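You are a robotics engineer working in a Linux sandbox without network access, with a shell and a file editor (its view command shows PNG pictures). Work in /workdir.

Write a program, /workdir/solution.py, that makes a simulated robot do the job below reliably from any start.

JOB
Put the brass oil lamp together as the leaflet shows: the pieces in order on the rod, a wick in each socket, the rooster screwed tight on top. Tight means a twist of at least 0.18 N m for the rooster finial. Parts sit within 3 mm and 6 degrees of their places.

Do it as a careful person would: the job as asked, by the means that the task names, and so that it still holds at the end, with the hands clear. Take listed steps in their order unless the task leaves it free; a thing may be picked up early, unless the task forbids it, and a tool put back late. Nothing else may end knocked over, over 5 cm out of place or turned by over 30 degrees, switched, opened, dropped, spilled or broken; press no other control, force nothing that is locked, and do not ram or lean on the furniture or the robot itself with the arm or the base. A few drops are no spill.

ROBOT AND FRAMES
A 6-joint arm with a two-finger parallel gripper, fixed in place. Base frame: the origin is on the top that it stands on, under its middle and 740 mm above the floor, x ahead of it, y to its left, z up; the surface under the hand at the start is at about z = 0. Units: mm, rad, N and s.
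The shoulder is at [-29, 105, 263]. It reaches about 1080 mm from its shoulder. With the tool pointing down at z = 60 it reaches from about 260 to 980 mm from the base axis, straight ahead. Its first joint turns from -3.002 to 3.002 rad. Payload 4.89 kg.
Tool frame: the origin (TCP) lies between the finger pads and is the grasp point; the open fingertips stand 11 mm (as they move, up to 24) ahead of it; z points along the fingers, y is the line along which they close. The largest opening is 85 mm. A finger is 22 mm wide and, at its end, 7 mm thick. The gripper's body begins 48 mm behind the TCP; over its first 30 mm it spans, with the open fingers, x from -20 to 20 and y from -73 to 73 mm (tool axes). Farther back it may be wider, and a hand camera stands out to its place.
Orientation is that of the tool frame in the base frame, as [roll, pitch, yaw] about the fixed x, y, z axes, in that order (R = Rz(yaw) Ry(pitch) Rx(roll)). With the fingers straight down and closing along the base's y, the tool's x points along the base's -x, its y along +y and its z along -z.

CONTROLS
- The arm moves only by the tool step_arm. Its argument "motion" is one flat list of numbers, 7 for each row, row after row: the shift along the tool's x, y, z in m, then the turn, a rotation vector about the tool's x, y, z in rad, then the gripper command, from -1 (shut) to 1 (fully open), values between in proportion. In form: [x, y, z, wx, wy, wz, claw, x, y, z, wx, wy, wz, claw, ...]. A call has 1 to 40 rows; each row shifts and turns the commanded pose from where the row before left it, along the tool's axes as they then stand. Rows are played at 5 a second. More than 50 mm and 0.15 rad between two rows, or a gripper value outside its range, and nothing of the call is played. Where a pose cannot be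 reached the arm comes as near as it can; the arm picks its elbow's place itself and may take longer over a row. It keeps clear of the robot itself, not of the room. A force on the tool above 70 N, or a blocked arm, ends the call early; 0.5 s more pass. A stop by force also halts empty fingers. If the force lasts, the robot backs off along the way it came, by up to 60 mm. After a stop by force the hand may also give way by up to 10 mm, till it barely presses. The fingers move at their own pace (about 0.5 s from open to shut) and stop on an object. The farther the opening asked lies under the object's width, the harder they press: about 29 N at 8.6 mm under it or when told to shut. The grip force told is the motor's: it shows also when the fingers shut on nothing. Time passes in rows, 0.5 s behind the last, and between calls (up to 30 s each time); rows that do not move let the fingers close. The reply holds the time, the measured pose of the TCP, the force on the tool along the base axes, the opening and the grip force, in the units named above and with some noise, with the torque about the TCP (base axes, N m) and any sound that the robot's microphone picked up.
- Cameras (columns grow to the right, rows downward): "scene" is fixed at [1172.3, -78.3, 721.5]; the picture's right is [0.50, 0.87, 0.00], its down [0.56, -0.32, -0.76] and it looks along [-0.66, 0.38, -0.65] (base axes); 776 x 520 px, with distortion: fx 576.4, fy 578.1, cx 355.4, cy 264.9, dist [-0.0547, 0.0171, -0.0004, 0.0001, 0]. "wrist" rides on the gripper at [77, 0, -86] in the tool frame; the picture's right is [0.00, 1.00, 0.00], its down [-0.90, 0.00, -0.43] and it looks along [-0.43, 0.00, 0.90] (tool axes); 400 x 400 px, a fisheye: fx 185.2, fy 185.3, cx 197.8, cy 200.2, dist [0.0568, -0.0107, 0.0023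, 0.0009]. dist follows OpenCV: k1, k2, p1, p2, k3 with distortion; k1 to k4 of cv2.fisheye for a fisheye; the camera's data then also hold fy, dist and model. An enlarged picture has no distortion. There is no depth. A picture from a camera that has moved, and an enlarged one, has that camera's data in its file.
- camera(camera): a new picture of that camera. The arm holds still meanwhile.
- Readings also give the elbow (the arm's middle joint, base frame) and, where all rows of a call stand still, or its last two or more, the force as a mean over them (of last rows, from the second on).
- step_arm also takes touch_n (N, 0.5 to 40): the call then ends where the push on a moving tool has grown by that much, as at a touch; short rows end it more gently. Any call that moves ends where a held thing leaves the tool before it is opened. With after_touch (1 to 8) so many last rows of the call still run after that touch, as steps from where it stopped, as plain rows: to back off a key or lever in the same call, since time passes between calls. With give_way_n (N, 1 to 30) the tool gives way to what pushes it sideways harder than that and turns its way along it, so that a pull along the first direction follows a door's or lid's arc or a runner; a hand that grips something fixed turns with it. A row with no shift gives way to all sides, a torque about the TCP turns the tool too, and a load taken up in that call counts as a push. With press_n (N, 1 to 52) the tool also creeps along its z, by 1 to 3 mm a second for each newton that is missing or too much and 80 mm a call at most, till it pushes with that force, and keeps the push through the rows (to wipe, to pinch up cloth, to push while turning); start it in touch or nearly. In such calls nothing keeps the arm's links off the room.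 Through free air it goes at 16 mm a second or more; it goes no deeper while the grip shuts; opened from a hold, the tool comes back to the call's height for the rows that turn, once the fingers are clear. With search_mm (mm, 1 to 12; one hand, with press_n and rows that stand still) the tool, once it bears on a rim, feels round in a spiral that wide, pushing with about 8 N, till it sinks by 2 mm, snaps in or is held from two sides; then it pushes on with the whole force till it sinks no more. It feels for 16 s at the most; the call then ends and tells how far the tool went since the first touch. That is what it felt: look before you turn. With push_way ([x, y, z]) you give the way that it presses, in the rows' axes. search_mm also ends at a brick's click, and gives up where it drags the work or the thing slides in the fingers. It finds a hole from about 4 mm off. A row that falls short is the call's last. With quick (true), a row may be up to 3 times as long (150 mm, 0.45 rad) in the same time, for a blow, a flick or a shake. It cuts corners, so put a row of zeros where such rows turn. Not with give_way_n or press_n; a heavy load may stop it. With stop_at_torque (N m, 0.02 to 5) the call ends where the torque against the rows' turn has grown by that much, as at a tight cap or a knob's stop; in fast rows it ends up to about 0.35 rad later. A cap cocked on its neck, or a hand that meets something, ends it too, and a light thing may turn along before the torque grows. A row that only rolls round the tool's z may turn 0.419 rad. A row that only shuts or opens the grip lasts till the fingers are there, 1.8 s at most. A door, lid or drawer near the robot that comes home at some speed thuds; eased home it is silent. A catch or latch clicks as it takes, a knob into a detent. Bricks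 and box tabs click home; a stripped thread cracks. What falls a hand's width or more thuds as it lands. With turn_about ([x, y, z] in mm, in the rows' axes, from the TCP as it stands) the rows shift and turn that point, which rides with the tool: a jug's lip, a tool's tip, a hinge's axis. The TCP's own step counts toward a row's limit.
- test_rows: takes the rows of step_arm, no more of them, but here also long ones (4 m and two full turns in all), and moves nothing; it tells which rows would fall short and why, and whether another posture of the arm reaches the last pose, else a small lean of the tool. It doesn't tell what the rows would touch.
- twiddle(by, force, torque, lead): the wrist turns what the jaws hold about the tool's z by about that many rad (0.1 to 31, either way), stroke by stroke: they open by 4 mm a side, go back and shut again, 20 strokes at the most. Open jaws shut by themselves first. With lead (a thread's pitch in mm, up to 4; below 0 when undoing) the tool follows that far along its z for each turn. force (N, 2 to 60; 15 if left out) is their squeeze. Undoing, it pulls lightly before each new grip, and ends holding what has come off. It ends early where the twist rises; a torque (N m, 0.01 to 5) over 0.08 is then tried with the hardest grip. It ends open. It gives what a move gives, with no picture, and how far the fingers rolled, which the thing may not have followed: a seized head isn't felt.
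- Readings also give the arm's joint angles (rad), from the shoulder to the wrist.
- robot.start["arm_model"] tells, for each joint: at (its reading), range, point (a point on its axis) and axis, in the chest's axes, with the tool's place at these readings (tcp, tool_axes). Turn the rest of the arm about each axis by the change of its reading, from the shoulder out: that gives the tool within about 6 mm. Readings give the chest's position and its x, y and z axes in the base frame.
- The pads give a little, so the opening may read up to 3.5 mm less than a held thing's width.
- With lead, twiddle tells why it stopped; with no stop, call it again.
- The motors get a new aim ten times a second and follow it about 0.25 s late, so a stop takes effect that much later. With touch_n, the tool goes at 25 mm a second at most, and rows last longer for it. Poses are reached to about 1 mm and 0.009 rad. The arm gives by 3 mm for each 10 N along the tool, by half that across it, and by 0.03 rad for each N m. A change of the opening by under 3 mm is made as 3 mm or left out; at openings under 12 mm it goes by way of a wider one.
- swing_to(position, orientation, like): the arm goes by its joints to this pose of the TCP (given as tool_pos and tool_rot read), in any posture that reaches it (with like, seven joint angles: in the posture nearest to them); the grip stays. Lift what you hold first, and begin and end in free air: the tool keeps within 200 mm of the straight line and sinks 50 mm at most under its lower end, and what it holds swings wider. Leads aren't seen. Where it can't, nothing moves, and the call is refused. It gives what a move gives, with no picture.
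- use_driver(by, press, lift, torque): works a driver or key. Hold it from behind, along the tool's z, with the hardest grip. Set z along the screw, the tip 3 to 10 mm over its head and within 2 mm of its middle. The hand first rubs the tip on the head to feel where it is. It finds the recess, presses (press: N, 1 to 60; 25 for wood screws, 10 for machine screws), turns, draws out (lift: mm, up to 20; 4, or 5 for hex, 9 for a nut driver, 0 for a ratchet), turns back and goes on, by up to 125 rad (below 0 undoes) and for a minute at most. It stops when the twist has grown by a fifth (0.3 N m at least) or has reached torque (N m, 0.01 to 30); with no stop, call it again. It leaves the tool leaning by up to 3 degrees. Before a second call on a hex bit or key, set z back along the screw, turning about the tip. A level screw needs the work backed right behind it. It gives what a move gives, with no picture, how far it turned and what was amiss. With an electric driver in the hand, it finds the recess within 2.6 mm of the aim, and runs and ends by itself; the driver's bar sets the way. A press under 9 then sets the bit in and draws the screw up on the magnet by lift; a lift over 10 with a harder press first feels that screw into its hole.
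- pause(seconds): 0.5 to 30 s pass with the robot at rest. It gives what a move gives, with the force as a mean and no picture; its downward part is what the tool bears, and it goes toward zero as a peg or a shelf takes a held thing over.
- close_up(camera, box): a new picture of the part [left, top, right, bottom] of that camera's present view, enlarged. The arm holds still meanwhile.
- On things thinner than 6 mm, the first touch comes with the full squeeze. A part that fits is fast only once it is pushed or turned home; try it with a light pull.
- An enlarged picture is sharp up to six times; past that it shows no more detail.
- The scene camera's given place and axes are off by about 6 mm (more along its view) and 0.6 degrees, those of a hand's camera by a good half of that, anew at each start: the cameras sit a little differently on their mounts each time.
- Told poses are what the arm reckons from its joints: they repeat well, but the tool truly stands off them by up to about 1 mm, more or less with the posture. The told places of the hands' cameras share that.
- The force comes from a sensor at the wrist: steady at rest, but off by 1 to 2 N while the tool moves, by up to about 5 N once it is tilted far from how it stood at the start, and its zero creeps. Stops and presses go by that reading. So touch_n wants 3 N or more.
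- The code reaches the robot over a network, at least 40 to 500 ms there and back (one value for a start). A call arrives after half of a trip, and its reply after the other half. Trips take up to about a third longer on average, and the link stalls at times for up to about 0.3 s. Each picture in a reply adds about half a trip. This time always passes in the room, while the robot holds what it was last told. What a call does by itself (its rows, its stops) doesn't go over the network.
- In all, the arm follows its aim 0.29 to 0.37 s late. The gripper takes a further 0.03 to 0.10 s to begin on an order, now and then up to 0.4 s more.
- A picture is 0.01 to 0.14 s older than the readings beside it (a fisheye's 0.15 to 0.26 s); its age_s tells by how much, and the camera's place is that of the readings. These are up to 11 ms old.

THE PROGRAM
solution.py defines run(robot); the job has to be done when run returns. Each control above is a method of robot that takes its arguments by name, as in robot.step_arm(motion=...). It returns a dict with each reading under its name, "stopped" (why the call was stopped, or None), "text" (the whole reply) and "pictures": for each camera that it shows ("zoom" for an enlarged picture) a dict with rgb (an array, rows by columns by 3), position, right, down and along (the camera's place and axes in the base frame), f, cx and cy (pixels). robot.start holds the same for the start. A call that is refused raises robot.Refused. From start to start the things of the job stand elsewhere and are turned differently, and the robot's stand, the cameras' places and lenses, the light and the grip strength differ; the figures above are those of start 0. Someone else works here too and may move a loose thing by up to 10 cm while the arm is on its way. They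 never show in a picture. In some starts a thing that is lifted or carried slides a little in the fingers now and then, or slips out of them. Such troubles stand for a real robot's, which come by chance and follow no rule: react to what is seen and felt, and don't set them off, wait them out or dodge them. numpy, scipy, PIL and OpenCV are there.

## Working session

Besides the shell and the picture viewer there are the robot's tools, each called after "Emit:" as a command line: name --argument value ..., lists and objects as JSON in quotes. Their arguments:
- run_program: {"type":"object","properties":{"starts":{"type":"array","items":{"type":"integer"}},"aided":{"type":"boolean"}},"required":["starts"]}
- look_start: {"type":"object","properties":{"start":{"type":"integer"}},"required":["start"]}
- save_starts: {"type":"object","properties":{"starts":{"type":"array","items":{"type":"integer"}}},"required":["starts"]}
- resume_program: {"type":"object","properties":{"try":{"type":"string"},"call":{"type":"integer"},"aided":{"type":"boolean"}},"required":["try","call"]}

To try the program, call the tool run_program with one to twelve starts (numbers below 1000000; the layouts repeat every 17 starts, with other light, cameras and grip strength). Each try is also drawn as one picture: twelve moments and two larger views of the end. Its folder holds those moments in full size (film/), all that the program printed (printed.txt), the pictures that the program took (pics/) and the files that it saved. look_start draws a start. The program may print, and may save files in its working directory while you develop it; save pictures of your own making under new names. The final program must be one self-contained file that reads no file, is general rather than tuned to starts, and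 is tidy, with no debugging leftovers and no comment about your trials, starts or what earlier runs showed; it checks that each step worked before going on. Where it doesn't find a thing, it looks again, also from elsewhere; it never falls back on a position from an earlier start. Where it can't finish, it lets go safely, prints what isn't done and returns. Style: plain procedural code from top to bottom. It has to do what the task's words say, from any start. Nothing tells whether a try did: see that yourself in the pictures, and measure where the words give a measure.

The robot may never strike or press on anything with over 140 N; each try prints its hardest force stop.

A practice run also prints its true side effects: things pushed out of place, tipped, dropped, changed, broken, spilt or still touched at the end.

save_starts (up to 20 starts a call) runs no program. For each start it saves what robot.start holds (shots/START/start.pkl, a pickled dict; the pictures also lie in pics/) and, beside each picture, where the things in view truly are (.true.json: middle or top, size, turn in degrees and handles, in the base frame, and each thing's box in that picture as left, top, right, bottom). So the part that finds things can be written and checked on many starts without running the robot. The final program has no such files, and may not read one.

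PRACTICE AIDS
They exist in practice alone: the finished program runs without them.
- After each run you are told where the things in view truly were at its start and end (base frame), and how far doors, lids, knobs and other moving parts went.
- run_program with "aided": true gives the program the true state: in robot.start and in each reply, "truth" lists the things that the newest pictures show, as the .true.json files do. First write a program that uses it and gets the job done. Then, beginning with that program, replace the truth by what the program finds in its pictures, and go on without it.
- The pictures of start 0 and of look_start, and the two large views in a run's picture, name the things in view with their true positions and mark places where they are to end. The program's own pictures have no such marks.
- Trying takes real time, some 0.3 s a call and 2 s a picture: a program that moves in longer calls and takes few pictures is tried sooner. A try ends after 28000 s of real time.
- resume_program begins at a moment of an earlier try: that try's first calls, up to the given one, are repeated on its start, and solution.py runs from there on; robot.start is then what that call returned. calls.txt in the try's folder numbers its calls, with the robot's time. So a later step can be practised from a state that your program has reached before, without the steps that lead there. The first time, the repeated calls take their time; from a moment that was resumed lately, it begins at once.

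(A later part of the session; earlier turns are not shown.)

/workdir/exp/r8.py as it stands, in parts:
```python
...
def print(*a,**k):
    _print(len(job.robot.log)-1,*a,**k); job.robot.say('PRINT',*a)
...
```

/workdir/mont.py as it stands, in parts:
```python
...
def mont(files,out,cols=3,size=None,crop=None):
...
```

```bash
cd /workdir; cat src/i_build.py src/j_screw.py src/z_run.py
```

```text
# ---------------------------------------------------------------- building the lamp

def set_lamp(place, axes):
    """Note where the lamp stands."""
    job.things = [thing for thing in job.things if thing.kind.name != 'lamp']
    job.things.append(make_thing(job.lamp_kind, place * [1, 1, 0], axes))
    job.lamp_yaw = azimuth_of(axes[:, 0])


def seated(piece):
    """The piece as it stands in its place on the rod."""
    return make_thing(piece, lamp().place * [1, 1, 0] + piece.seat * UP, lamp().axes)


def plan_look(foot):
    options = [[np.r_[foot.place + 30 * heading(azimuth) + 290 * UP, azimuth, 0.2]] for azimuth in AZIMUTHS]
    return choose(options, FULL_OPENING, obstacles(), 'look at the foot'), FULL_OPENING


def calibrate_scene():
    """Correct the scene camera's aim by where the hand camera sees the foot, and map the room anew."""
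    before, after = (foot.middle - job.scene['position'] for foot in (lamp(), inspect(FOOT, plan_look)))
    turn = np.cross(before, after) / (before @ after)
    if np.linalg.norm(turn) < 0.04:
        job.scene_turn = turned(turn) @ job.scene_turn
    job.things, job.wall, job.table = known(FOOT), 0 * job.wall, 0 * job.table
    map_room()
    survey()


def room_round_lamp(place):
    """The room for the hand at the piece that is hardest to get at, with the lamp growing on a place."""
    rooms = []
    for count, piece in enumerate([*PIECES, ROOSTER]):
        cylinders = STAND + make_thing(lamp_with(PIECES[:count]), place, np.eye(3)).cylinders
        for thing in known(piece):
            room = merits(grip_options(thing, piece.tilts), grip_width(thing) + 16, cylinders).max()
            if room < 16:
                room = merits(fetch_options(thing), grip_width(thing) + 16, cylinders).max()
            rooms.append(room)
    return min(rooms, default=100)


def make_room():
    """If the lamp would bar the arm's way to a piece, slide its foot a little aside by the rod."""
    foot = lamp()
    room = room_round_lamp(foot.place)
    if room > 0 or job.foot_moved:
        return
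    places = [place for place in foot.place + ring(FOOT_SHIFT, 0, 8) if wall_gap(place) > 80
              and all(np.hypot(place[0] - x, place[1] - y) > radius + 72 for x, y, radius, _ in obstacles(foot))]
    rooms = [room_round_lamp(place) for place in places]
    if max(rooms, default=room) < room + 10:
        return
    shift, rod = places[np.argmax(rooms)] - foot.place, foot.cylinders[:1]
    poses = choose(grip_options(foot, [0.66]), 36, obstacles(foot) + rod, 'take the rod')
    travel(poses[0], 36)
    if not slide(poses[-1], touch_n=TOUCH):
        raise Trouble('the rod is not between the open fingers')
    grip(SHUT)
    job.held_width, job.foot_moved = job.width, True
    slide(shifted(poses[-1], shift), step=4)
    set_lamp(foot.place + shift, foot.axes)
    let_go()
    inspect(FOOT, plan_look)


def sight_rod(guess, low, high):
    """An upright plane through the hand camera and the dark rod, as its level normal and offset, or None."""
    pic = close_up('wrist', guess + np.outer([low, high], UP), 18)
    toward = (guess - pic['position']) * [1, 1, 0]
    across = np.cross(UP, toward) / np.linalg.norm(toward)
    offsets = np.arange(-240, 241) / 10
    pixels = project(pic, guess + offsets[:, None] * across + np.linspace(low, high, 40)[:, None, None] * UP)
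    strip = sample(pic['smooth'], pixels).sum(2)
    slope = np.median((strip[:, 4:] - strip[:, :-4]) / (strip[:, 4:] + strip[:, :-4] + 10), 0)
    slope = np.pad(slope * in_picture(pic, pixels[:, 2:-2]).all(0), 2)
    falls, rises = (cv2.dilate(sign * slope[None], np.ones((1, 9)))[0] for sign in (-1, 1))
    score = np.minimum(falls[:-80], rises[80:]) * (strip[:, 40:-40].mean(0) < 200)
    middle = score.argmax() + 40
    if score.max() < 0.03:
        return None
    edges = []
    for sign in (-1, 1):
        near = np.clip(middle + 40 * sign + np.arange(-9, 10), 0, len(offsets) - 1)
        weight = np.maximum(sign * slope[near] - (sign * slope[near]).max() / 2, 0)
        edges.append(offsets[near] @ weight / weight.sum())
    normal = np.cross(UP, toward + np.mean(edges) * across)
    normal /= np.linalg.norm(normal)
    return normal[:2], normal @ pic['position']


def locate_rod(pose):
    """Find the rod from two sides while the held piece hovers over it in the pose."""
    guess = lamp().place * [1, 1, 0]
    high = min(ROD_TOP - 17, ROD_TOP + HOVER - 0.65 * np.abs(job.held.kind.points[:, :2]).max())
    low = max(high - 25, job.held.kind.seat + 3)
    planes = []
    for side in (-1, 1):
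        slide(shifted(pose, 32 * side * tool_axes(pose)[:, 1]), step=16)
        planes.append(sight_rod(guess, low, high))
    if None not in planes:
        place = np.r_[np.linalg.solve(*map(np.array, zip(*planes))), 0.0]
        if np.linalg.norm(place - guess) < 25:
            set_lamp(place, lamp().axes)
            return True
    doubt(*known(job.lamp_kind))
    return False


def azimuth_at_rod(piece):
    """The side from which the hand has most room to take the held piece down the rod."""
    azimuths = AZIMUTHS
    if piece is SMALL_DISH:
        spout = tool_axes(upright_pose(np.zeros(3), 0.0)) @ job.held.axes[:, 0]
        azimuths = azimuth_of(lamp().axes[:, 0]) - azimuth_of(spout) + FIFTH * np.arange(5)
    rod = lamp().place * [1, 1, 0]
    heights = np.linspace(ROD_TOP + 45, piece.seat, 6)
    options = [[upright_pose(rod + height * UP, azimuth) for height in heights] for azimuth in azimuths]
    others = [cylinder for cylinder in obstacles() if np.linalg.norm(cylinder[:2] - rod[:2]) > 3]
    return choose(options, job.width + 12, others, f'put the {piece.name} on the rod')[0, 3]


def on_rod(height, azimuth):
    """The pose in which the held thing has its base at a height on the rod's axis."""
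    return upright_pose(lamp().place * [1, 1, 0] + height * UP, azimuth)


def thread_on(piece):
    """Bring the held piece over the rod and a little way down it.  Gives the arm's bias there."""
    for attempt in range(6):
        azimuth = azimuth_at_rod(piece)
        travel(on_rod(ROD_TOP + HOVER + 30, azimuth))
        check_held()
        if not locate_rod(on_rod(ROD_TOP + HOVER, azimuth)):
            slide(shifted(here(), 30 * UP))
            continue
        check_held()
        offset = (0, 0, 1.8, -1.8, 3.5, -3.5)[attempt] * heading(azimuth)
        bias = settle(shifted(on_rod(ROD_TOP + 3, azimuth), offset), job.held.place, 16 * UP, touch_n=TOUCH)
        if bias is not None:
            free, bias = job.force, shifted(bias, offset)
            for push in (TOUCH, 2 * TOUCH):
                if slide(on_rod(ROD_TOP - 11, azimuth) + bias, step=2.5, touch_n=push):
                    return azimuth, shifted(bias, 0.2 * (job.force - free) * [1, 1, 0])
                if held_at(here()).place[2] > ROD_TOP - 3:
                    break
                bias = shifted(bias, 0.3 * (job.force - free) * [1, 1, 0])
        slide(shifted(here(), 20 * UP), step=8)
    raise Trouble(f'the {piece.name} does not go over the rod')


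def lower(piece, azimuth, bias):
    """Take the held piece down the rod till it rests on the others, and let it go."""
    if held_at(here()).place[2] > piece.seat + 8:
        slide(on_rod(piece.seat + 6, azimuth) + bias, step=5, touch_n=15)
    slide(on_rod(piece.seat - 2, azimuth) + bias, step=1.5, touch_n=TOUCH)
    let_go()


def seen_on_rod(piece, slack=3.0):
    """The piece as the hand camera shows it in its place on the rod, or None."""
    seen = check_place(seated(piece), slack, rise=2)
    hides_rod = share_of('brass', seen.place + np.outer(np.arange(0, 5, 0.5), UP)) > 0.5
    return seen if seen.worth > 0.35 and abs(seen.place[2] - piece.seat) < 2.5 and hides_rod else None


def face(options):
    """With open fingers, stop short of the best of several grips, from where the hand camera sees the place."""
    options = [[shifted(poses[-1], -80 * tool_axes(poses[-1])[:, 2])] for poses in options]
    travel(choose(options, FULL_OPENING, obstacles(), 'look at the lamp')[0], FULL_OPENING)


def look_on_rod(piece):
    """Go and see whether the piece is in its place on the rod."""
    face(grip_options(seated(piece), piece.tilts[:1]))
    return seen_on_rod(piece, 6.0)


def set_on_stack(piece, azimuth, bias):
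    """Lower the held piece onto the others.  Gives it as it is then seen there."""
    lower(piece, azimuth, bias)
    seen = seen_on_rod(piece) or look_on_rod(piece)
    if seen is None:
        raise Trouble(f'the {piece.name} is not seen in its place on the rod')
    return seen


def spout_error(small_dish):
    return wrap(azimuth_of(small_dish.axes[:, 0]) - job.lamp_yaw, FIFTH)


def line_up_spouts(seen):
    """Turn the small dish on the rod till its spouts lie over those of the large one."""
    for _ in range(4):
        if not locate_dish():
            raise Trouble('the large dish is not seen on the rod')
        if abs(spout_error(seen)) < 0.045:
            return
        azimuth = here()[3]
        grasp(seen, grip_poses(seen, azimuth, SMALL_DISH.tilts[0]), grip_width(seen) + 16)
        lifted = held_at(here())
        azimuth -= spout_error(lifted)
        slide(upright_pose(lifted.place, azimuth))
        seen = set_on_stack(SMALL_DISH, azimuth, np.zeros(5))
    raise Trouble('the spouts of the dishes do not line up')


def mount(piece):
    """Take a piece from the table and set it down on the others on the rod."""
    seen = look_on_rod(piece) if job.lost_at_lamp else None
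    if seen is None:
        pick_up(piece, piece.tilts)
        seen = set_on_stack(piece, *thread_on(piece))
    if piece is SMALL_DISH:
        line_up_spouts(seen)
    axes = seen.axes if piece is LARGE_DISH else lamp().axes
    job.lamp_kind = lamp_with(PIECES[:PIECES.index(piece) + 1])
    set_lamp(seen.place, axes)
    job.loose_kinds.remove(piece)


def socket_place(index):
    return lamp().place + LARGE_DISH.seat * UP + lamp().axes @ five_times(SOCKET)[index]


def socket_options(index, tilts):
    """Lists of poses that take a wick down into a socket."""
    outward, wick = azimuth_of(lamp().axes[:, 0]) + index * FIFTH, make_thing(WICK, socket_place(index), np.eye(3))
    return [grip_poses(wick, outward + turn, tilt) for tilt in tilts for turn in np.arange(-0.75, 0.8, 0.15)]


def round_sockets(index):
    """The obstacles for a hand that works at one socket."""
    place, top = lamp().place, LARGE_DISH.seat
    others = [socket_place(k) for k in range(5) if k != index]
    return (obstacles(lamp()) + [(*place[:2], ROD_RADIUS + 1, ROD_TOP + 1), (*place[:2], 13, top + 27)]
            + [(x, y, 6, top + 40) for x, y, _ in others])


def locate_dish():
    """Look at the large dish from close by and note where the lamp stands."""
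    seen = check_place(seated(LARGE_DISH), 5)
    if seen.worth < 0.3:
        doubt(*known(job.lamp_kind))
        return False
    set_lamp(seen.place, as_numbered(seen.axes))
    return True


def feel_into_socket(goal):
    """Lower the held wick to the pose; where it meets the socket's rim, try a little nearer and farther."""
    bias = settle(shifted(goal, 13 * UP), job.held.place, 14 * UP, touch_n=TOUCH)
    for offset in () if bias is None else (0, 2.2, -2.2, 4.4, -4.4):
        pose = shifted(goal, offset * heading(goal[3])) + bias
        if offset:
            play([shifted(here(), 4 * UP), shifted(pose, 14 * UP)])
        slide(shifted(pose, -3 * UP), step=2, touch_n=TOUCH)
        if here()[2] < goal[2] + 4:
            return True
    return False


def wick_stands(index):
    """Whether the hand camera shows a wick's white tip upright over the socket."""
    socket = socket_place(index)
    seen = check_place(make_thing(WICK, socket, np.eye(3)), rise=1)
    tip = np.vstack([ring(1.2, WICK.height + rise, 6) for rise in (3, 5, 7)])
    return np.linalg.norm(seen.place - socket) < 3 and share_of('pale', seen.place + tip) > 0.3


def look_in_socket(index):
    """Go and see whether a wick stands in the socket."""
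    face(socket_options(index, WICK.tilts[:1]))
    if not locate_dish():
        raise Trouble('the large dish is not seen on the rod')
    return wick_stands(index)


def bring_wick(index):
    """Lower the held wick into a socket and let it go."""
    for _ in range(4):
        tilt = upright_pose(np.zeros(3), 0.0)[4]
        poses = choose(socket_options(index, [tilt]), 28, round_sockets(index), 'reach the socket')
        travel(poses[0])
        check_held()
        slide(poses[1])
        if locate_dish() and feel_into_socket(upright_pose(socket_place(index), poses[0, 3])):
            return let_go()
        slide(shifted(here(), 40 * UP), step=8)
    raise Trouble('the wick does not go into its socket')


def set_wick(index):
    """Take a wick from the table and stand it in a socket."""
    if job.lost_at_lamp and look_in_socket(index):
        return
    tilts = [tilt for tilt in WICK.tilts if merits(socket_options(index, [tilt]), 28, round_sockets(index)).max() > 0]
    pick_up(WICK, tilts or WICK.tilts[:1])
    bring_wick(index)
    if not wick_stands(index) and not look_in_socket(index):
        raise Trouble('the wick is not seen in its socket')


# ---------------------------------------------------------------- the rooster

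def azimuth_for(last_joint):
    """The azimuth in which the upright hand over the rod has its last joint at an angle."""
    return solve_arm(np.r_[lamp().place + ROD_TOP * UP, 0, 0][None])[0][0, 0] + np.pi - last_joint


def screw(pose, centre, angle, step=0.12, **stops):
    """Turn the hand clockwise from a pose round the upright through a centre.  Gives the pose that it ends in."""
    turns = np.linspace(0, -angle, int(abs(angle) / step) + 2)[1:]
    poses = [np.r_[centre + turned(turn * UP) @ (pose[:3] - centre), pose[3] + turn, pose[4]] for turn in turns]
    return poses[-1] if play(poses, **stops) else here()


def locate_cone(pose):
    """Find the top of the stack from two sides while the rooster hovers over it in the pose."""
    places = []
    for side in (-1, 1):
        slide(shifted(pose, 32 * side * tool_axes(pose)[:, 1]), step=16)
        seen = seen_on_rod(CONE, 3.0 if places else 6.0)
        if seen:
            places.append(seen.place)
            set_lamp(np.mean(places, 0), lamp().axes)
    if not places:
        doubt(lamp())
    return bool(places)


def thread_catches(pose, centre):
    """Turn the rooster on the rod's end, and back if it jams.  Tells whether it then resists a light pull."""
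    turned_to = screw(pose, centre, 4.2, stop_at_torque=0.2)
    if job.reply['stopped']:
        turned_to = screw(turned_to, centre, -((pose[3] + 0.2 - turned_to[3]) % (2 * np.pi)))
    height = job.place[2]
    play(np.linspace(turned_to, shifted(turned_to, 10 * UP), 11), touch_n=6)
    return job.place[2] < height + 2.5


def start_rooster():
    """Take the rooster from the table and start it on the rod's thread."""
    pick_up(ROOSTER, ROOSTER.tilts)
    for offset in (0, 2, -2):
        azimuth = azimuth_for(-2.7)
        travel(on_rod(ROD_TOP + HOVER + 30, azimuth))
        check_held()
        if not locate_cone(on_rod(ROD_TOP + HOVER + 10, azimuth)):
            continue
        goal = shifted(on_rod(ROD_TOP + 9, azimuth), offset * heading(azimuth))
        bias = settle(goal, job.held.place, 13 * UP, touch_n=TOUCH)
        if bias is not None and not slide(shifted(goal, -22 * UP) + bias, step=1, touch_n=4):
            if thread_catches(np.r_[job.place - 2 * UP, (goal + bias)[3:]], lamp().place + bias[:3]):
                return release_rooster()
        slide(shifted(here(), 30 * UP), step=8)
    raise Trouble('the rooster does not catch on the thread')


def release_rooster():
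    """Open the fingers so wide that they can turn round the rooster, and note how it stands."""
    forget(*listed(ROOSTER))
    job.things.append(make_thing(ROOSTER, seated(ROOSTER).place, turned(here()[3] * UP)))
    job.held = None
    grip(WIDE)


def fork_rooster():
    """Turn the open hand back round the rooster, take out the arm's error, and close the fingers loosely on it."""
    first = azimuth_for(-2.2)
    azimuth = first - (first - azimuth_of(known(ROOSTER)[0].axes[:, 0])) % np.pi
    pose = pose_with(pad_corner(FORK, 0), seated(ROOSTER).place + 30 * UP, azimuth, 0.0)
    travel(pose, WIDE)
    job.aim_place = job.aim_place + 0.7 * (job.place - job.aim_place)
    play([pose], FORK, rest=3)
    return pose


def run_rooster_down():
    """Turn the rooster by half turns till it meets the cone bead.  The loose fingers do not push the lamp about."""
    for _ in range(20):
        pose = fork_rooster()
        screw(pose, pose[:3], pose[3] - azimuth_for(1.3), 0.09, stop_at_torque=0.1)
        is_down = job.reply['stopped']
        release_rooster()
        if is_down:
            return
    raise Trouble('the rooster does not come down on the cone bead')


def tighten_rooster():
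    """Press on the rooster, which keeps the foot from turning, and turn it by small steps till it is tight."""
    free_force, free_twist = job.force, job.reply['wrist_torque'][2]
    for _ in range(8):
        pose = shifted(fork_rooster(), -4 * UP)
        grip(SHUT)
        if abs(job.width - ROOSTER.grip[0]) > 3:
            grip(WIDE)
            raise Trouble('the rooster is not found between the fingers')
        twists, tight = [0.0] * 6, False
        while not tight and solve_arm(pose[None])[0][0, 5] < 2.6:
            pose = shifted(pose, 0.1 * (job.force - free_force) * [1, 1, 0])
            pose = screw(pose, pose[:3], 0.07 if twists[-1] > 0.12 else 0.2, rest=3)
            twists.append(job.reply['wrist_torque'][2] - free_twist)
            tight = np.mean(twists[-2:]) > TIGHT or min(twists[-6:]) > FIRM
        release_rooster()
        if tight:
            return slide(shifted(here(), 70 * UP))
    raise Trouble('the rooster does not come tight')


# ---------------------------------------------------------------- the job

def begin(robot):
    """Set up what the program knows, from the readings and pictures of the start."""
    job.robot, job.wrist = robot, robot.start['pictures']['wrist']
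    note(robot.start)
    job.aim_place, job.aim_axes, job.opening = job.place, job.axes, FULL_OPENING
    job.told_place = job.wrist_place = job.axes.T @ (job.wrist['position'] - job.place)
    job.told_axes = job.wrist_axes = job.axes.T @ camera_axes(job.wrist)
    job.scene_turn, job.table_hues = np.eye(3), {'scene': [], 'wrist': []}
    job.things, job.rack, job.failed_grips, job.held = [], [], [], None
    job.wall = job.table = np.zeros((2 * MAP_SPAN // MAP_CELL,) * 2, np.uint8)
    job.wall_gap, job.table_middle = np.full(job.wall.shape, 500.0), job.place * [1, 1, 0]
    job.wall_normal, job.wall_front, job.leaflet_front = np.zeros(3), -MAP_SPAN, MAP_SPAN
    job.lamp_kind, job.lamp_yaw, job.loose_kinds = FOOT, 0.0, list(KINDS)
    job.may_lie = {ROOSTER.name}
    job.lost_at_lamp = job.calibrated = job.foot_moved = False


def look_round():
    """Find the things, and correct both cameras."""
    slide(np.r_[job.place[:2], 400, here()[3:]])
    map_room()
    survey()
    job.calibrated = job.calibrated or calibrate_wrist()
    if not job.calibrated:
        travel(plan_look(lamp())[0][0])
        job.calibrated = calibrate_wrist()
    if not job.calibrated:
        raise Trouble('the hand camera does not show the finger pads')
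    calibrate_scene()


def recover(trouble):
    """Get the hand clear after a step has gone wrong, and look round if something has fallen."""
    job.aim_place, job.aim_axes = job.place, job.axes
    at_lamp = any(np.linalg.norm(thing.place[:2] - job.place[:2]) < 110 for thing in listed(job.lamp_kind))
    job.lost_at_lamp = job.held is None and (at_lamp or job.lost_at_lamp)
    if isinstance(trouble, Dropped):
        grip(job.held_width + 12)
    rise = ROD_TOP + 25 - held_at(here()).place[2] if job.held and at_lamp else np.clip(330 - job.place[2], 0, 60)
    slide(shifted(here(), max(rise, 0) * UP), step=10, touch_n=15)
    if job.held:
        put_down()
    if isinstance(trouble, Dropped):
        survey()


def attempt(step, *arguments):
    """Do a step, several times if need be.  Tells whether it worked."""
    trouble, job.lost_at_lamp = None, False
    for _ in range(8):
        try:
            if trouble:
                recover(trouble)
            step(*arguments)
            return True
        except (Trouble, job.robot.Refused) as error:
            print(f'Trouble: {error}.')
            trouble = error
    attempt_to_rest(trouble)
    return False


def attempt_to_rest(trouble):
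    """Put down what the hand holds and take the arm away."""
    for _ in range(3):
        try:
            recover(trouble)
            return park()
        except (Trouble, job.robot.Refused) as error:
            trouble = error


def steps_of_job():
    steps = [('find the parts', look_round), ('make room round the foot', make_room)]
    for piece in PIECES:
        steps.append((f'put the {piece.name} on the rod', mount, piece))
        if piece is LARGE_DISH:
            steps += [(f'stand a wick in socket {index + 1}', set_wick, index) for index in range(5)]
    return steps + [('start the rooster on the thread', start_rooster), ('screw the rooster down', run_rooster_down),
                    ('turn the rooster tight', tighten_rooster), ('take the hand away', park)]


def run(robot):
    begin(robot)
    steps = steps_of_job()
    for number, (_, *step) in enumerate(steps):
        if not attempt(*step):
            print('Not done: ' + '; '.join(text for text, *_ in steps[number:]) + '.')
            return
    print('The lamp is assembled and the rooster is tight.')
```

```bash
cd /workdir; cat tr.sh; cat exp/dev.py; cat exp/r6.py; cat rp.py; cat tru.py; cat sumr.py; ls runs | tail -40; ls runs/029_start1000 | head -50
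```

```text
#!/bin/bash
# tr.sh run from to : compact trace
awk -v a=$2 -v b=$3 '$1>=a && $1<=b' runs/$1/trace.txt | sed -e 's/step_arm //' -e 's/stopped in row \([0-9]*\): the force on the tool changed.*/TOUCH row \1/' -e 's/  */ /g' -e 's/\[ /[/g' -e 's/ \]/]/g' | grep -v "${4:-ZZZ}" | cut -c1-${5:-190}
import builtins, pickle, time, sys, traceback, os
np.set_printoptions(precision=2,suppress=True,linewidth=200)
def _who():
    f=sys._getframe(2); n=[]
    while f and len(n)<3:
        if f.f_code.co_name not in ('play','f','<genexpr>','<lambda>','_fit','slide'): n.append(f.f_code.co_name)
        f=f.f_back
    return '<'.join(n[:2])
class Rec:
    def __init__(s,robot): s.r=robot; s.start=robot.start; s.log=[('start',{},robot.start)]; s.Refused=robot.Refused; s.out=open('trace.txt','w')
    def say(s,*a): builtins.print(len(s.log)-1,*a,file=s.out,flush=True)
    def __getattr__(s,name):
        def f(**k):
            out=getattr(s.r,name)(**k); s.log.append((name,k,pickle.loads(pickle.dumps(out))))
            if 'tool_pos' in out:
                s.say(name,_who(),'t',out['time_s'],'n',len(k.get('motion',[]))//7,np.array(out['tool_pos']),'err',(np.array(out['tool_pos'])-job.aim_place).round(1),'F',np.array(out.get('mean force',out['contact_force'])).round(1),'T',np.array(out['wrist_torque']),'w',out['gripper_width'],out['stopped'] or '',out.get('sound',''),[l for l in out['text'].split('\n') if 'sound' in l or 'hear' in l or 'leant' in l] or '')
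            return out
        return f
    def save(s): pickle.dump(s.log,open('log.pkl','wb'))
_fit0=fit
def fit(pic,kind,place,axes,freedom,slack=3.0):
    r=_fit0(pic,kind,place,axes,freedom,slack); w=_who()
    if 'recognise' not in w:
        job.robot.say('  fit',w,getattr(kind,'name','pads'),r[0],'d',r[0]-place,'turn',(Rotation.from_matrix(r[1]@axes.T).as_rotvec()*57.3).round(1),'share',round(r[2],2))
        im=np.ascontiguousarray(pic['rgb'][...,::-1]).copy()
        for P,N,b in visible_edges(pic,kind,r[0],r[1]):
            for u,v in project(pic,P).round().astype(int): im[v,u]=(255,0,255)
        cv2.imwrite(f'fit_{len(job.robot.log)-1:04d}_{slack:g}.jpg',im[::-1,::-1])
    return r
_rec0=recognise
def recognise(pic,ev,mask):
    r=_rec0(pic,ev,mask); job.robot.say('  rec',pic['camera'],*((r.kind.name,r.middle.round(1),round(r.worth,2)) if r else ('none',on_plane(pic,mask[:,0].mean(0),12).round()))); return r
def checkpoint(name):
    d={k:v for k,v in vars(job).items() if k!='robot'}
    pickle.dump((d,PIECES,WICK,ROOSTER,FOOT),open(f'ck_{len(job.robot.log)-1:04d}.pkl','wb')); job.robot.say('CHECKPOINT',name)
def restore(robot,path):
    d=pickle.load(open(path,'rb'))[0]; K={k.name:k for k in [*PIECES,WICK,ROOSTER,FOOT]}
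    kind=lambda k:K.get(k.name,k)
    def thing(t):
        n=make_thing(kind(t.kind),t.place,t.axes); n.worth=t.worth; return n
    vars(job).update(d); job.robot=robot; n=len(KINDS)-len(job.loose_kinds); K['lamp']=job.lamp_kind=lamp_with(PIECES[:n]) if n else FOOT
    job.things=[thing(t) for t in job.things]; job.held=job.held and thing(job.held)
    job.loose_kinds=[kind(k) for k in job.loose_kinds]
    if 'tool_pos' in robot.start:
        told=job.place; note(robot.start)
        if np.linalg.norm(told-job.place)>1.5: robot.say('RESUMED ELSEWHERE',job.place-told); job.aim_place=job.aim_place+job.place-told
_run,_attempt,_print,_share=run,attempt,print,share_of
def print(*a,**k):
    _print(len(job.robot.log)-1,*a,**k); job.robot.say('PRINT',*a)
def share_of(c,p):
    r=_share(c,p); job.robot.say('  share',_who(),c,round(float(r),2)); return r
def attempt(step,*a):
    checkpoint(step.__name__+' '+' '.join(str(getattr(x,'name',x)) for x in a)); return _attempt(step,*a)
def run(robot):
    robot=Rec(robot)
    try: _run(robot)
    finally: robot.save()
# replay helpers
import pickle,sys,glob
from t3 import *
from mont import mont
np.set_printoptions(precision=2,suppress=True,linewidth=200)
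class Log:
    def __init__(s,run,ck=None):
        s.L=pickle.load(open(f'runs/{run}/log.pkl','rb'))
        cks=sorted(glob.glob(f'runs/{run}/ck_*.pkl')); s.d=pickle.load(open(ck or cks[0],'rb'))[0]; vars(job).update(s.d)
    def pic(s,i):
        k,o=s.L[i][1:]
        for j in range(i,-1,-1):
            if 'tool_pos' in s.L[j][2]: note(s.L[j][2]); break
        pic=dict(o['pictures']['zoom'])
        if k['camera']=='wrist':
            job.axes = Rotation.from_matrix(camera_axes(pic) @ job.told_axes.T).as_matrix()
            job.place = pic['position'] - job.axes @ job.told_place
        job.table_hues=getattr(job,'table_hues',{'scene':[],'wrist':[]}); job.scene_turn=getattr(job,'scene_turn',np.eye(3))
        job.view=prepared(pic,k['camera']); return job.view
def show(pic,kind,place,axes):
    im=np.ascontiguousarray(pic['rgb'][...,::-1]).copy()
    for P,N,b in visible_edges(pic,kind,place,axes):
        for u,v in project(pic,P).round().astype(int): im[v,u]=(255,0,255)
    return im[::-1,::-1] if pic['camera']=='wrist' else im
# tru.py run pattern... : changes of the truth over the calls
import pickle,sys,numpy as np
L=pickle.load(open(f'runs/{sys.argv[1]}/log.pkl','rb'))
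last={}
for i,(n,k,o) in enumerate(L):
    for t in o.get('truth',[]) or []:
        nm=t['name']
        key=(*t['centre'],t.get('yaw'),t.get('tilt'))
        if any(p in nm for p in sys.argv[2:]) and last.get(nm)!=key:
            last[nm]=key; print(i,nm,*key)
# one line for each try: end state from the truth in the log (aided) and troubles
import sys,glob,pickle,numpy as np
Z={'tall baluster':64,'flat lamp collar':95,'large oil dish':114,'ball bead':141,'waisted baluster':170,'small oil dish':197,'cone bead':219,'rooster finial':261}
for run in sorted(glob.glob(f'runs/{sys.argv[1]}_*')):
    L=pickle.load(open(run+'/log.pkl','rb')); last={}; first={}
    for _,_,o in L:
        for t in o.get('truth',[]):
            if 'wick' not in t['name'] or 'rack' in t['name']: last[t['name']]=t; first.setdefault(t['name'],t)
    bad=[f"{n} z{last[n]['centre'][2]}" for n in Z if n in last and abs(last[n]['centre'][2]-Z[n])>1.5]
    sp=(last['large oil dish']['yaw']-last['small oil dish']['yaw']+36)%72-36 if 'small oil dish' in last and 'large oil dish' in last else None
    mv=[(n,np.linalg.norm(np.subtract(last[n]['centre'],first[n]['centre'])).round()) for n in last if 'rack' in n or 'leaflet' in n or 'foot' in n]
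    F=max(np.linalg.norm(o['contact_force']) for _,_,o in L if 'contact_force' in o)
    print(run[5:],len(L),'bad',bad,'spout',sp,[(n.split()[-1],float(d)) for n,d in mv if d>1],'maxF',round(F),'leant',sum('leant' in o.get('text','') for _,_,o in L),'thud',sum('thud' in o.get('text','') for _,_,o in L))
014_start16
015_start16
016_start16
017_start16
018_start16
019_start16
020_start16
021_start10
022_start10
023_start0
023_start1
023_start15
023_start2
024_start15
025_start11
025_start15
025_start2
025_start5
025_start6
025_start7
025_start8
025_start9
028_start1000
028_start1001
028_start1007
028_start1010
028_start1013
028_start1020
028_start1024
028_start1032
029_start1000
029_start1006
029_start1007
029_start1013
029_start1016
029_start1019
029_start1020
029_start1032
029_start11
029_start15
calls.txt
ck_0000.pkl
ck_0024.pkl
ck_0072.pkl
ck_0102.pkl
ck_0171.pkl
ck_0195.pkl
ck_0220.pkl
ck_0246.pkl
film
film.png
fit_0012_1.jpg
fit_0051_3.jpg
fit_0055_1.2.jpg
fit_0055_2.jpg
fit_0055_6.jpg
fit_0057_1.2.jpg
fit_0057_2.jpg
fit_0057_6.jpg
fit_0062_1.2.jpg
fit_0062_2.jpg
fit_0062_6.jpg
fit_0072_3.jpg
fit_0081_3.jpg
fit_0085_1.2.jpg
fit_0085_2.jpg
fit_0085_6.jpg
fit_0087_1.2.jpg
fit_0087_2.jpg
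fit_0087_6.jpg
fit_0092_1.2.jpg
fit_0092_2.jpg
fit_0092_6.jpg
fit_0102_3.jpg
fit_0111_1.5.jpg
fit_0111_3.jpg
fit_0115_1.2.jpg
fit_0115_2.jpg
fit_0115_4.jpg
fit_0115_6.jpg
fit_0117_1.2.jpg
fit_0117_2.jpg
fit_0117_6.jpg
fit_0122_1.2.jpg
fit_0122_2.jpg
fit_0122_6.jpg
fit_0130_1.2.jpg
fit_0130_2.jpg
fit_0130_6.jpg
fit_0135_1.2.jpg
```

```bash
cd /workdir; ./tr.sh 029_start1000 255 300
```

```text
255 fit check_place<grasp wick [319.94 -686.2 0.28] d [-0.21 0.3 0.28] turn [0. 0. 0.] share 0.64
256 grip<grasp t 447.6 n 2 [320.6 -686.6 37.6] err [0.4 0.6 -0.5] F [-0.1 1. -0.4] T [-0.13 -0.04 -0.01] w 12.1 
257 grasp<pick_up t 449.4 n 5 [319.6 -686.2 60.4] err [-0.2 0.1 -0.1] F [-0.1 1. -1.2] T [-0.07 -0.02 -0.01] w 12.1 
258 fit check_held<grasp wick [319.66 -686.16 22.9] d [0.01 -0.04 -0.02] turn [0. 0. 0.] share 0.57
258 fit check_held<grasp wick [319.64 -686.27 22.95] d [-0.01 -0.15 0.03] turn [-0.7 -0.1 1.4] share 0.68
258 fit check_held<grasp wick [319.69 -686.22 22.86] d [0.04 -0.09 -0.06] turn [-0.8 -0. 0.8] share 0.64
259 travel<bring_wick t 452.7 n 10 [273.9 -569.2 262.3] err [0.2 0.8 -0.2] F [-0.3 1.2 -0.8] T [-0.05 -0.04 -0.02] w 12.1 
260 fit check_held<bring_wick wick [273.63 -569.6 224.79] d [0.01 -0.02 -0.02] turn [0. 0. 0.] share 0.59
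260 fit check_held<bring_wick wick [273.59 -569.65 224.82] d [-0.03 -0.07 0.02] turn [-0. 0. 2.6] share 0.6
260 fit check_held<bring_wick wick [273.59 -569.66 224.84] d [-0.04 -0.08 0.04] turn [-0. 0. 2.6] share 0.59
261 bring_wick<set_wick t 454.7 n 4 [273.7 -569. 212.5] err [0. 1. 0.] F [0. 0.6 -1.1] T [-0.12 0.02 -0.01] w 12.1 
262 fit check_place<locate_dish large dish [298.17 -535.82 100.97] d [-0.67 -0.6 -0.03] turn [0. 0. -0.4] share 0.62
262 fit check_place<locate_dish large dish [298.11 -535.85 100.98] d [-0.73 -0.63 -0.02] turn [0. 0. 3.6] share 0.38
262 fit check_place<locate_dish large dish [298.1 -535.92 101.] d [-0.74 -0.7 0.] turn [0. 0. -5.3] share 0.36
262 fit check_place<locate_dish large dish [298.12 -535.85 100.98] d [-0.72 -0.63 -0.02] turn [0. 0. 3.4] share 0.27
262 fit check_place<locate_dish large dish [298.1 -535.9 101.] d [-0.74 -0.68 0.] turn [0. 0. -0.5] share 0.25
263 settle<feel_into_socket t 458.2 n 4 [272.9 -569.5 168.2] err [0.2 0.8 -0.1] F [-0. 0.9 -0.9] T [-0.12 -0.04 -0.03] w 12.1 
264 settle<feel_into_socket t 459.8 n 3 [272.5 -570.6 160.4] err [-0.1 0.4 -0.3] F [-0.4 0.7 -0.6] T [-0.07 -0.09 -0.02] w 12.1 
265 settle<feel_into_socket t 461.3 n 3 [272.8 -570.6 156.3] err [-0. 0.1 -0.4] F [-0.1 0.8 -0.8] T [-0.13 -0.06 -0.02] w 12.1 
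266 settle<feel_into_socket t 462.8 n 3 [272.7 -569.9 154.6] err [-0.1 0.4 -0.1] F [0.1 0.6 -0.6] T [-0.11 -0.05 0.] w 12.1 
267 feel_into_socket<bring_wick t 465.4 n 11 [272.5 -570.2 142.] err [-0.3 0.5 3.5] F [0.5 1.2 1.3] T [-0.07 0. 0.01] w 12.1 TOUCH row 10
268 grip<let_go t 466.8 n 2 [272.4 -570.2 141.7] err [-0.1 0. -0.3] F [-0.1 0.8 -0.1] T [-0.09 -0.02 0.] w 24.8 
269 let_go<bring_wick t 468.9 n 6 [263.8 -582.4 183.9] err [0.4 0.4 -0.1] F [0. 1.1 -1.] T [-0.1 -0.01 -0.04] w 24.8 
270 fit check_place<wick_stands wick [273.08 -569.28 104.55] d [0.2 0.96 0.55] turn [0. 0. 0.] share 0.2
270 fit check_place<wick_stands wick [275.92 -569.29 104.16] d [0.03 0.94 0.16] turn [0. 0. 0.] share 0.13
270 fit check_place<wick_stands wick [273.8 -568.07 103.78] d [-0.59 -0.43 -0.22] turn [0. 0. 0.] share 0.18
270 fit check_place<wick_stands wick [272.24 -568.16 104.04] d [0.85 -0.52 0.04] turn [0. 0. 0.] share 0.14
270 fit check_place<wick_stands wick [269.55 -569.98 104.] d [-0.34 0.26 0.] turn [0. 0. 0.] share 0.12
270 fit check_place<wick_stands wick [270.35 -573.44 104.26] d [-1.03 -0.6 0.26] turn [0. 0. 0.] share 0.21
270 fit check_place<wick_stands wick [273.73 -572.99 103.9] d [-0.66 -0.16 -0.1] turn [0. 0. 0.] share 0.08
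271 travel<face t 471.2 n 5 [264.1 -595.8 217.5] err [0.3 0.5 -0.1] F [-0.2 1.1 -0.8] T [-0.06 -0.03 -0.02] w 85.1 
272 fit check_place<locate_dish large dish [298.43 -536.07 100.78] d [0.27 -0.25 -0.22] turn [0. 0. 0.1] share 0.72
272 fit check_place<locate_dish large dish [298.37 -536.14 100.86] d [0.2 -0.32 -0.14] turn [0. 0. 3.] share 0.41
272 fit check_place<locate_dish large dish [298.32 -536.14 100.86] d [0.16 -0.32 -0.14] turn [0. 0. -1.3] share 0.4
272 fit check_place<locate_dish large dish [298.28 -536.31 100.93] d [0.12 -0.48 -0.07] turn [0. 0. -0.] share 0.27
272 fit check_place<locate_dish large dish [298.31 -536.23 100.94] d [0.15 -0.4 -0.06] turn [0. 0. -0.3] share 0.28
273 fit check_place<wick_stands wick [272.79 -569.39 104.32] d [-0.45 1.16 0.32] turn [0. 0. 0.] share 0.23
273 fit check_place<wick_stands wick [276.52 -570.45 104.05] d [0.28 0.1 0.05] turn [0. 0. 0.] share 0.11
273 fit check_place<wick_stands wick [274.04 -567.09 103.92] d [-0.69 0.86 -0.08] turn [0. 0. 0.] share 0.24
273 fit check_place<wick_stands wick [272.19 -568.78 103.86] d [0.45 -0.83 -0.14] turn [0. 0. 0.] share 0.18
273 fit check_place<wick_stands wick [270.28 -570.59 104.02] d [0.04 -0.04 0.02] turn [0. 0. 0.] share 0.12
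273 fit check_place<wick_stands wick [271.37 -573.65 103.72] d [-0.36 -0.51 -0.28] turn [0. 0. 0.] share 0.22
273 fit check_place<wick_stands wick [274.13 -572.54 103.99] d [-0.6 0.61 -0.01] turn [0. 0. 0.] share 0.13
273 PRINT Trouble: the wick is not seen in its socket.
274 recover<attempt t 475.7 n 9 [264.1 -596.6 277.5] err [0.3 -0.3 0.1] F [0.1 0.7 -0.9] T [-0.08 0. -0.02] w 85.1 
275 travel<face t 477.4 n 4 [264.1 -596.5 217.7] err [-0.2 0.1 0.1] F [0.1 0.4 -0.9] T [-0.09 0. 0.01] w 85.1 
276 fit check_place<locate_dish large dish [298.39 -536.02 100.74] d [-0.04 0.05 -0.26] turn [0. 0. -0.1] share 0.69
276 fit check_place<locate_dish large dish [298.33 -536.13 100.83] d [-0.1 -0.06 -0.17] turn [0. 0. 3.1] share 0.43
276 fit check_place<locate_dish large dish [298.32 -536.16 100.85] d [-0.12 -0.09 -0.15] turn [0. 0. -1.4] share 0.41
276 fit check_place<locate_dish large dish [298.24 -536.27 100.91] d [-0.19 -0.2 -0.09] turn [0. 0. 2.1] share 0.26
276 fit check_place<locate_dish large dish [298.25 -536.24 100.93] d [-0.18 -0.16 -0.07] turn [0. 0. -0.3] share 0.27
277 fit check_place<wick_stands wick [272.78 -569.33 104.31] d [-0.33 1.12 0.31] turn [0. 0. 0.] share 0.23
277 fit check_place<wick_stands wick [276.46 -570.28 104.03] d [0.34 0.16 0.03] turn [0. 0. 0.] share 0.12
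277 fit check_place<wick_stands wick [273.95 -567.1 103.98] d [-0.67 0.74 -0.02] turn [0. 0. 0.] share 0.23
277 fit check_place<wick_stands wick [272.19 -568.84 103.81] d [0.57 -0.99 -0.19] turn [0. 0. 0.] share 0.18
277 fit check_place<wick_stands wick [270.03 -570.77 103.93] d [-0.09 -0.33 -0.07] turn [0. 0. 0.] share 0.13
277 fit check_place<wick_stands wick [271.33 -573.71 103.7] d [-0.29 -0.67 -0.3] turn [0. 0. 0.] share 0.23
277 fit check_place<wick_stands wick [274.18 -572.92 103.95] d [-0.44 0.12 -0.05] turn [0. 0. 0.] share 0.11
278 travel<inspect t 480.4 n 5 [180.9 -625.4 159.2] err [-0.3 0. 0.7] F [0. 0.4 -0.7] T [-0.05 0.11 0.04] w 27.5 
279 rec wrist wick [180.5 -624.2 11.7] 0.46
280 travel<grasp t 482.3 n 3 [180. -625.1 159.2] err [-0.4 -0.7 0.7] F [0.6 0.8 -0.4] T [-0.07 0.08 0.02] w 27.5 
281 grasp<pick_up t 487.0 n 5 [180.3 -625. 73.8] err [-0.1 -0.6 0.3] F [0. 0.8 -0.5] T [-0.08 0.03 0.] w 27.5 
282 settle<grasp t 489.0 n 3 [180.6 -624.7 55.1] err [0.2 -0.3 0.6] F [0.2 0.7 -0.3] T [-0.08 0.02 0.01] w 27.5 
283 settle<grasp t 490.7 n 3 [179.7 -624.4 45.7] err [-0.5 -0.3 0.7] F [0.1 0.7 -0.4] T [-0.08 0.03 0.02] w 27.5 
284 settle<grasp t 492.1 n 3 [180.8 -624.7 40.5] err [-0.1 -0.6 0.3] F [0.2 0.6 -0.4] T [-0.07 0.04 0.02] w 27.5 
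285 settle<grasp t 493.6 n 3 [180.8 -624.2 38.6] err [0.4 -0.4 0.5] F [-0.1 0.4 -0.6] T [-0.04 -0.02 0.01] w 27.5 
286 fit check_place<grasp wick [180.21 -624.84 0.21] d [-0.28 -0.61 0.21] turn [0. 0. 0.] share 0.66
287 grip<grasp t 495.6 n 2 [180.8 -624.2 38.7] err [0.4 -0.4 0.6] F [-0.1 0.4 -0.4] T [-0.05 -0.01 0.] w 12.1 
288 grasp<pick_up t 497.5 n 5 [180.8 -625. 61.2] err [0.7 -0. 0.7] F [0.2 0.8 -1.2] T [-0.06 0.02 -0.01] w 12.1 
289 fit check_held<grasp wick [179.97 -625.85 22.82] d [-0.16 0.06 -0.] turn [0. 0. 0.] share 0.58
289 fit check_held<grasp wick [179.86 -625.91 22.9] d [-0.28 -0. 0.07] turn [0.1 0.7 0.1] share 0.66
289 fit check_held<grasp wick [179.85 -625.94 22.93] d [-0.29 -0.03 0.11] turn [0.1 0.7 0.1] share 0.67
290 travel<bring_wick t 500.7 n 10 [273.1 -570.3 262.9] err [0.1 0.2 0.4] F [0.2 1.1 -0.9] T [-0.06 -0.06 -0.02] w 12.1 
291 fit check_held<bring_wick wick [271.97 -570.75 224.38] d [-0.02 0.04 0.02] turn [0. 0. 0.] share 0.49
291 fit check_held<bring_wick wick [271.67 -570.99 224.67] d [-0.32 -0.2 0.32] turn [0.3 0.8 2.7] share 0.58
291 fit check_held<bring_wick wick [271.77 -570.87 224.52] d [-0.23 -0.08 0.16] turn [0.1 0.8 -1.2] share 0.58
291 fit check_held<bring_wick wick [272.06 -570.39 223.91] d [-5.53 -7.32 0.02] turn [-18.5 15.1 0.1] share 0.54
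291 fit check_held<bring_wick wick [271.82 -570.76 224.39] d [-2.95 -3.81 0.75] turn [-9.1 7.8 1.6] share 0.58
291 fit check_held<bring_wick wick [271.82 -570.76 224.36] d [2.47 3.69 -1.64] turn [9.2 -5.8 -0.5] share 0.57
291 fit check_held<bring_wick wick [271.72 -570.9 224.54] d [4.75 6.87 -3.96] turn [18.7 -12.4 1.] share 0.56
291 fit check_held<bring_wick wick [274.13 -567.25 221.47] d [2.14 3.55 1.12] turn [12.6 -8.1 4.6] share 0.51
291 fit check_held<bring_wick wick [274.29 -566.94 221.08] d [2.29 3.85 4.73] turn [12.4 -7.8 5.5] share 0.47
291 fit check_held<bring_wick wick [272.89 -568.94 214.71] d [0.9 1.85 2.36] turn [5.3 -3. 1.4] share 0.29
292 bring_wick<set_wick t 502.9 n 4 [272.8 -571. 212.7] err [-0.2 -0.5 0.2] F [0.2 0.6 -0.9] T [-0.13 0.05 0.02] w 12.1 
293 fit check_place<locate_dish large dish [298.09 -535.97 100.94] d [-0.3 0.06 -0.06] turn [0. 0. -0.] share 0.6
293 fit check_place<locate_dish large dish [298.04 -536.05 100.97] d [-0.35 -0.03 -0.03] turn [0. 0. 4.5] share 0.37
293 fit check_place<locate_dish large dish [298.03 -536.04 100.98] d [-0.36 -0.01 -0.02] turn [0. 0. -5.5] share 0.36
293 fit check_place<locate_dish large dish [298.03 -536.08 100.98] d [-0.36 -0.06 -0.02] turn [0. 0. 4.8] share 0.27
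293 fit check_place<locate_dish large dish [297.98 -536.08 101.] d [-0.41 -0.05 -0.] turn [0. 0. -2.6] share 0.25
293 fit check_place<locate_dish large dish [302.5 -536.01 101.] d [-0.89 0.02 0.] turn [0. 0. -1.3] share 0.24
293 fit check_place<locate_dish large dish [299.75 -533.09 100.92] d [-1.14 -1.4 -0.08] turn [0. 0. 0.4] share 0.33
293 fit check_place<locate_dish large dish [297.28 -533.36 100.98] d [1.39 -1.67 -0.02] turn [0. 0. 0.5] share 0.32
293 fit check_place<locate_dish large dish [294.63 -536.45 100.96] d [1.24 -0.42 -0.04] turn [0. 0. 0.9] share 0.28
293 fit check_place<locate_dish large dish [296.67 -537.78 101.16] d [0.78 2.57 0.16] turn [0. 0. 0.1] share 0.38
293 fit check_place<locate_dish large dish [300.67 -540.33 101.02] d [-0.22 0.02 0.02] turn [0. 0. 0.5] share 0.23
294 settle<feel_into_socket t 506.1 n 4 [272.9 -571.5 178.7] err [-0.3 -1.3 9.4] F [-0.5 0.7 1.] T [-0.09 -0.04 -0.01] w 12.1 TOUCH row 3
295 bring_wick<set_wick t 508.6 n 8 [272.6 -571.1 218.7] err [-0.3 0.4 0.] F [-0.2 0.8 -1.4] T [-0.11 -0.07 -0.05] w 12.1 
296 travel<bring_wick t 510.3 n 4 [273.1 -570.4 262.8] err [0.4 0.1 0.3] F [0.1 0.9 -1.1] T [-0.07 0.03 -0.01] w 12.1 
297 fit check_held<bring_wick wick [272.14 -570.67 224.4] d [0.04 -0.01 0.02] turn [0. 0. 0.] share 0.48
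297 fit check_held<bring_wick wick [271.82 -570.94 224.7] d [-0.28 -0.28 0.32] turn [0.1 0.7 -2.2] share 0.59
297 fit check_held<bring_wick wick [271.87 -570.87 224.61] d [-0.23 -0.21 0.22] turn [0.2 0.7 2.7] share 0.6
297 fit check_held<bring_wick wick [272.23 -570.27 223.84] d [-5.46 -7.32 -0.08] turn [-18.7 15. 0.8] share 0.57
297 fit check_held<bring_wick wick [271.95 -570.71 224.42] d [-2.93 -3.89 0.75] turn [-9.3 7.6 -2.] share 0.59
297 fit check_held<bring_wick wick [271.95 -570.74 224.41] d [2.49 3.57 -1.61] turn [9.1 -6. -0.7] share 0.56
297 fit check_held<bring_wick wick [272.02 -570.59 224.2] d [4.94 7.06 -4.32] turn [18.4 -12.2 0.4] share 0.57
297 fit check_held<bring_wick wick [274.42 -566.96 221.17] d [2.32 3.71 0.79] turn [12.3 -7.9 4.7] share 0.49
297 fit check_held<bring_wick wick [274.57 -566.62 220.76] d [2.48 4.04 4.38] turn [12.2 -7.6 6.3] share 0.48
297 fit check_held<bring_wick wick [273.3 -568.53 214.58] d [1.21 2.13 2.2] turn [5.4 -3.1 1.2] share 0.3
298 bring_wick<set_wick t 512.5 n 4 [273.3 -570.3 212.5] err [0.6 0.2 0.] F [0. 0.5 -1.] T [-0.08 -0.03 0.] w 12.1 
299 fit check_place<locate_dish large dish [298.25 -535.59 100.87] d [0.15 0.38 -0.13] turn [0. 0. 0.2] share 0.6
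299 fit check_place<locate_dish large dish [298.16 -535.69 100.92] d [0.06 0.28 -0.08] turn [0. 0. 4.3] share 0.37
299 fit check_place<locate_dish large dish [298.14 -535.69 100.93] d [0.05 0.28 -0.07] turn [0. 0. -4.8] share 0.35
299 fit check_place<locate_dish large dish [298.12 -535.81 100.97] d [0.03 0.16 -0.03] turn [0. 0. 4.3] share 0.26
299 fit check_place<locate_dish large dish [298.11 -535.7 100.97] d [0.02 0.27 -0.03] turn [0. 0. -2.5] share 0.24
300 settle<feel_into_socket t 515.5 n 4 [273.2 -569. 178.8] err [-0.4 0.8 9.7] F [0. 0.5 0.8] T [-0.08 0.02 0.] w 12.1 TOUCH row 3
```

```bash
cd /workdir; cat mont.py; mkdir -p v; python3 -c "
from mont import mont
import glob
r='runs/029_start1000/'
fs=sorted(glob.glob(r+'fit_0270*')+glob.glob(r+'fit_0272_5*')+glob.glob(r+'fit_0273_3*')+glob.glob(r+'fit_0246_3*')+glob.glob(r+'fit_0220_3*')+glob.glob(r+'fit_0195_3*'))
print(fs)
mont(fs,'v/a.png',4)
"; python3 tru.py 029_start1000 wick | grep -v rack | tail -20
```

```text
import cv2,numpy as np,sys,glob
def mont(files,out,cols=3,size=None,crop=None):
    ims=[cv2.imread(x) if isinstance(x,str) else x for x in files]
    if crop: ims=[i[crop[1]:crop[3],crop[0]:crop[2]] for i in ims]
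    if size is None: size=(ims[0].shape[1],ims[0].shape[0])
    res=[]
    for i in ims:
        s=min(size[0]/i.shape[1],size[1]/i.shape[0])
        j=cv2.resize(i,(int(i.shape[1]*s),int(i.shape[0]*s)),interpolation=cv2.INTER_AREA if s<1 else cv2.INTER_CUBIC)
        c=np.zeros((size[1],size[0],3),np.uint8); c[:j.shape[0],:j.shape[1]]=j; res.append(c)
    while len(res)%cols: res.append(np.zeros_like(res[0]))
    cv2.imwrite(out,np.vstack([np.hstack(res[i:i+cols]) for i in range(0,len(res),cols)]))
['runs/029_start1000/fit_0195_3.jpg', 'runs/029_start1000/fit_0220_3.jpg', 'runs/029_start1000/fit_0246_3.jpg', 'runs/029_start1000/fit_0270_1.5.jpg', 'runs/029_start1000/fit_0270_3.jpg', 'runs/029_start1000/fit_0272_5.jpg', 'runs/029_start1000/fit_0273_3.jpg']
585 lamp wick 340.0 -521.0 123.0 113.0 0
585 lamp wick 275.0 -571.0 123.0 -130.0 0
585 lamp wick 298.0 -493.0 123.0 -17.0 0
585 lamp wick 257.0 -524.0 123.0 -63.0 0
585 lamp wick 201.0 -720.0 18.0 124.0 0
586 lamp wick 340.0 -521.0 123.0 113.0 0
586 lamp wick 275.0 -571.0 123.0 -130.0 0
586 lamp wick 298.0 -493.0 123.0 -17.0 0
586 lamp wick 257.0 -524.0 123.0 -63.0 0
586 lamp wick 201.0 -720.0 18.0 124.0 0
587 lamp wick 340.0 -521.0 123.0 113.0 0
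587 lamp wick 275.0 -571.0 123.0 -130.0 0
587 lamp wick 298.0 -493.0 123.0 -17.0 0
587 lamp wick 257.0 -524.0 123.0 -63.0 0
587 lamp wick 201.0 -720.0 18.0 124.0 0
588 lamp wick 340.0 -521.0 123.0 113.0 0
588 lamp wick 275.0 -571.0 123.0 -130.0 0
588 lamp wick 298.0 -493.0 123.0 -17.0 0
588 lamp wick 257.0 -524.0 123.0 -63.0 0
588 lamp wick 201.0 -720.0 18.0 124.0 0
```

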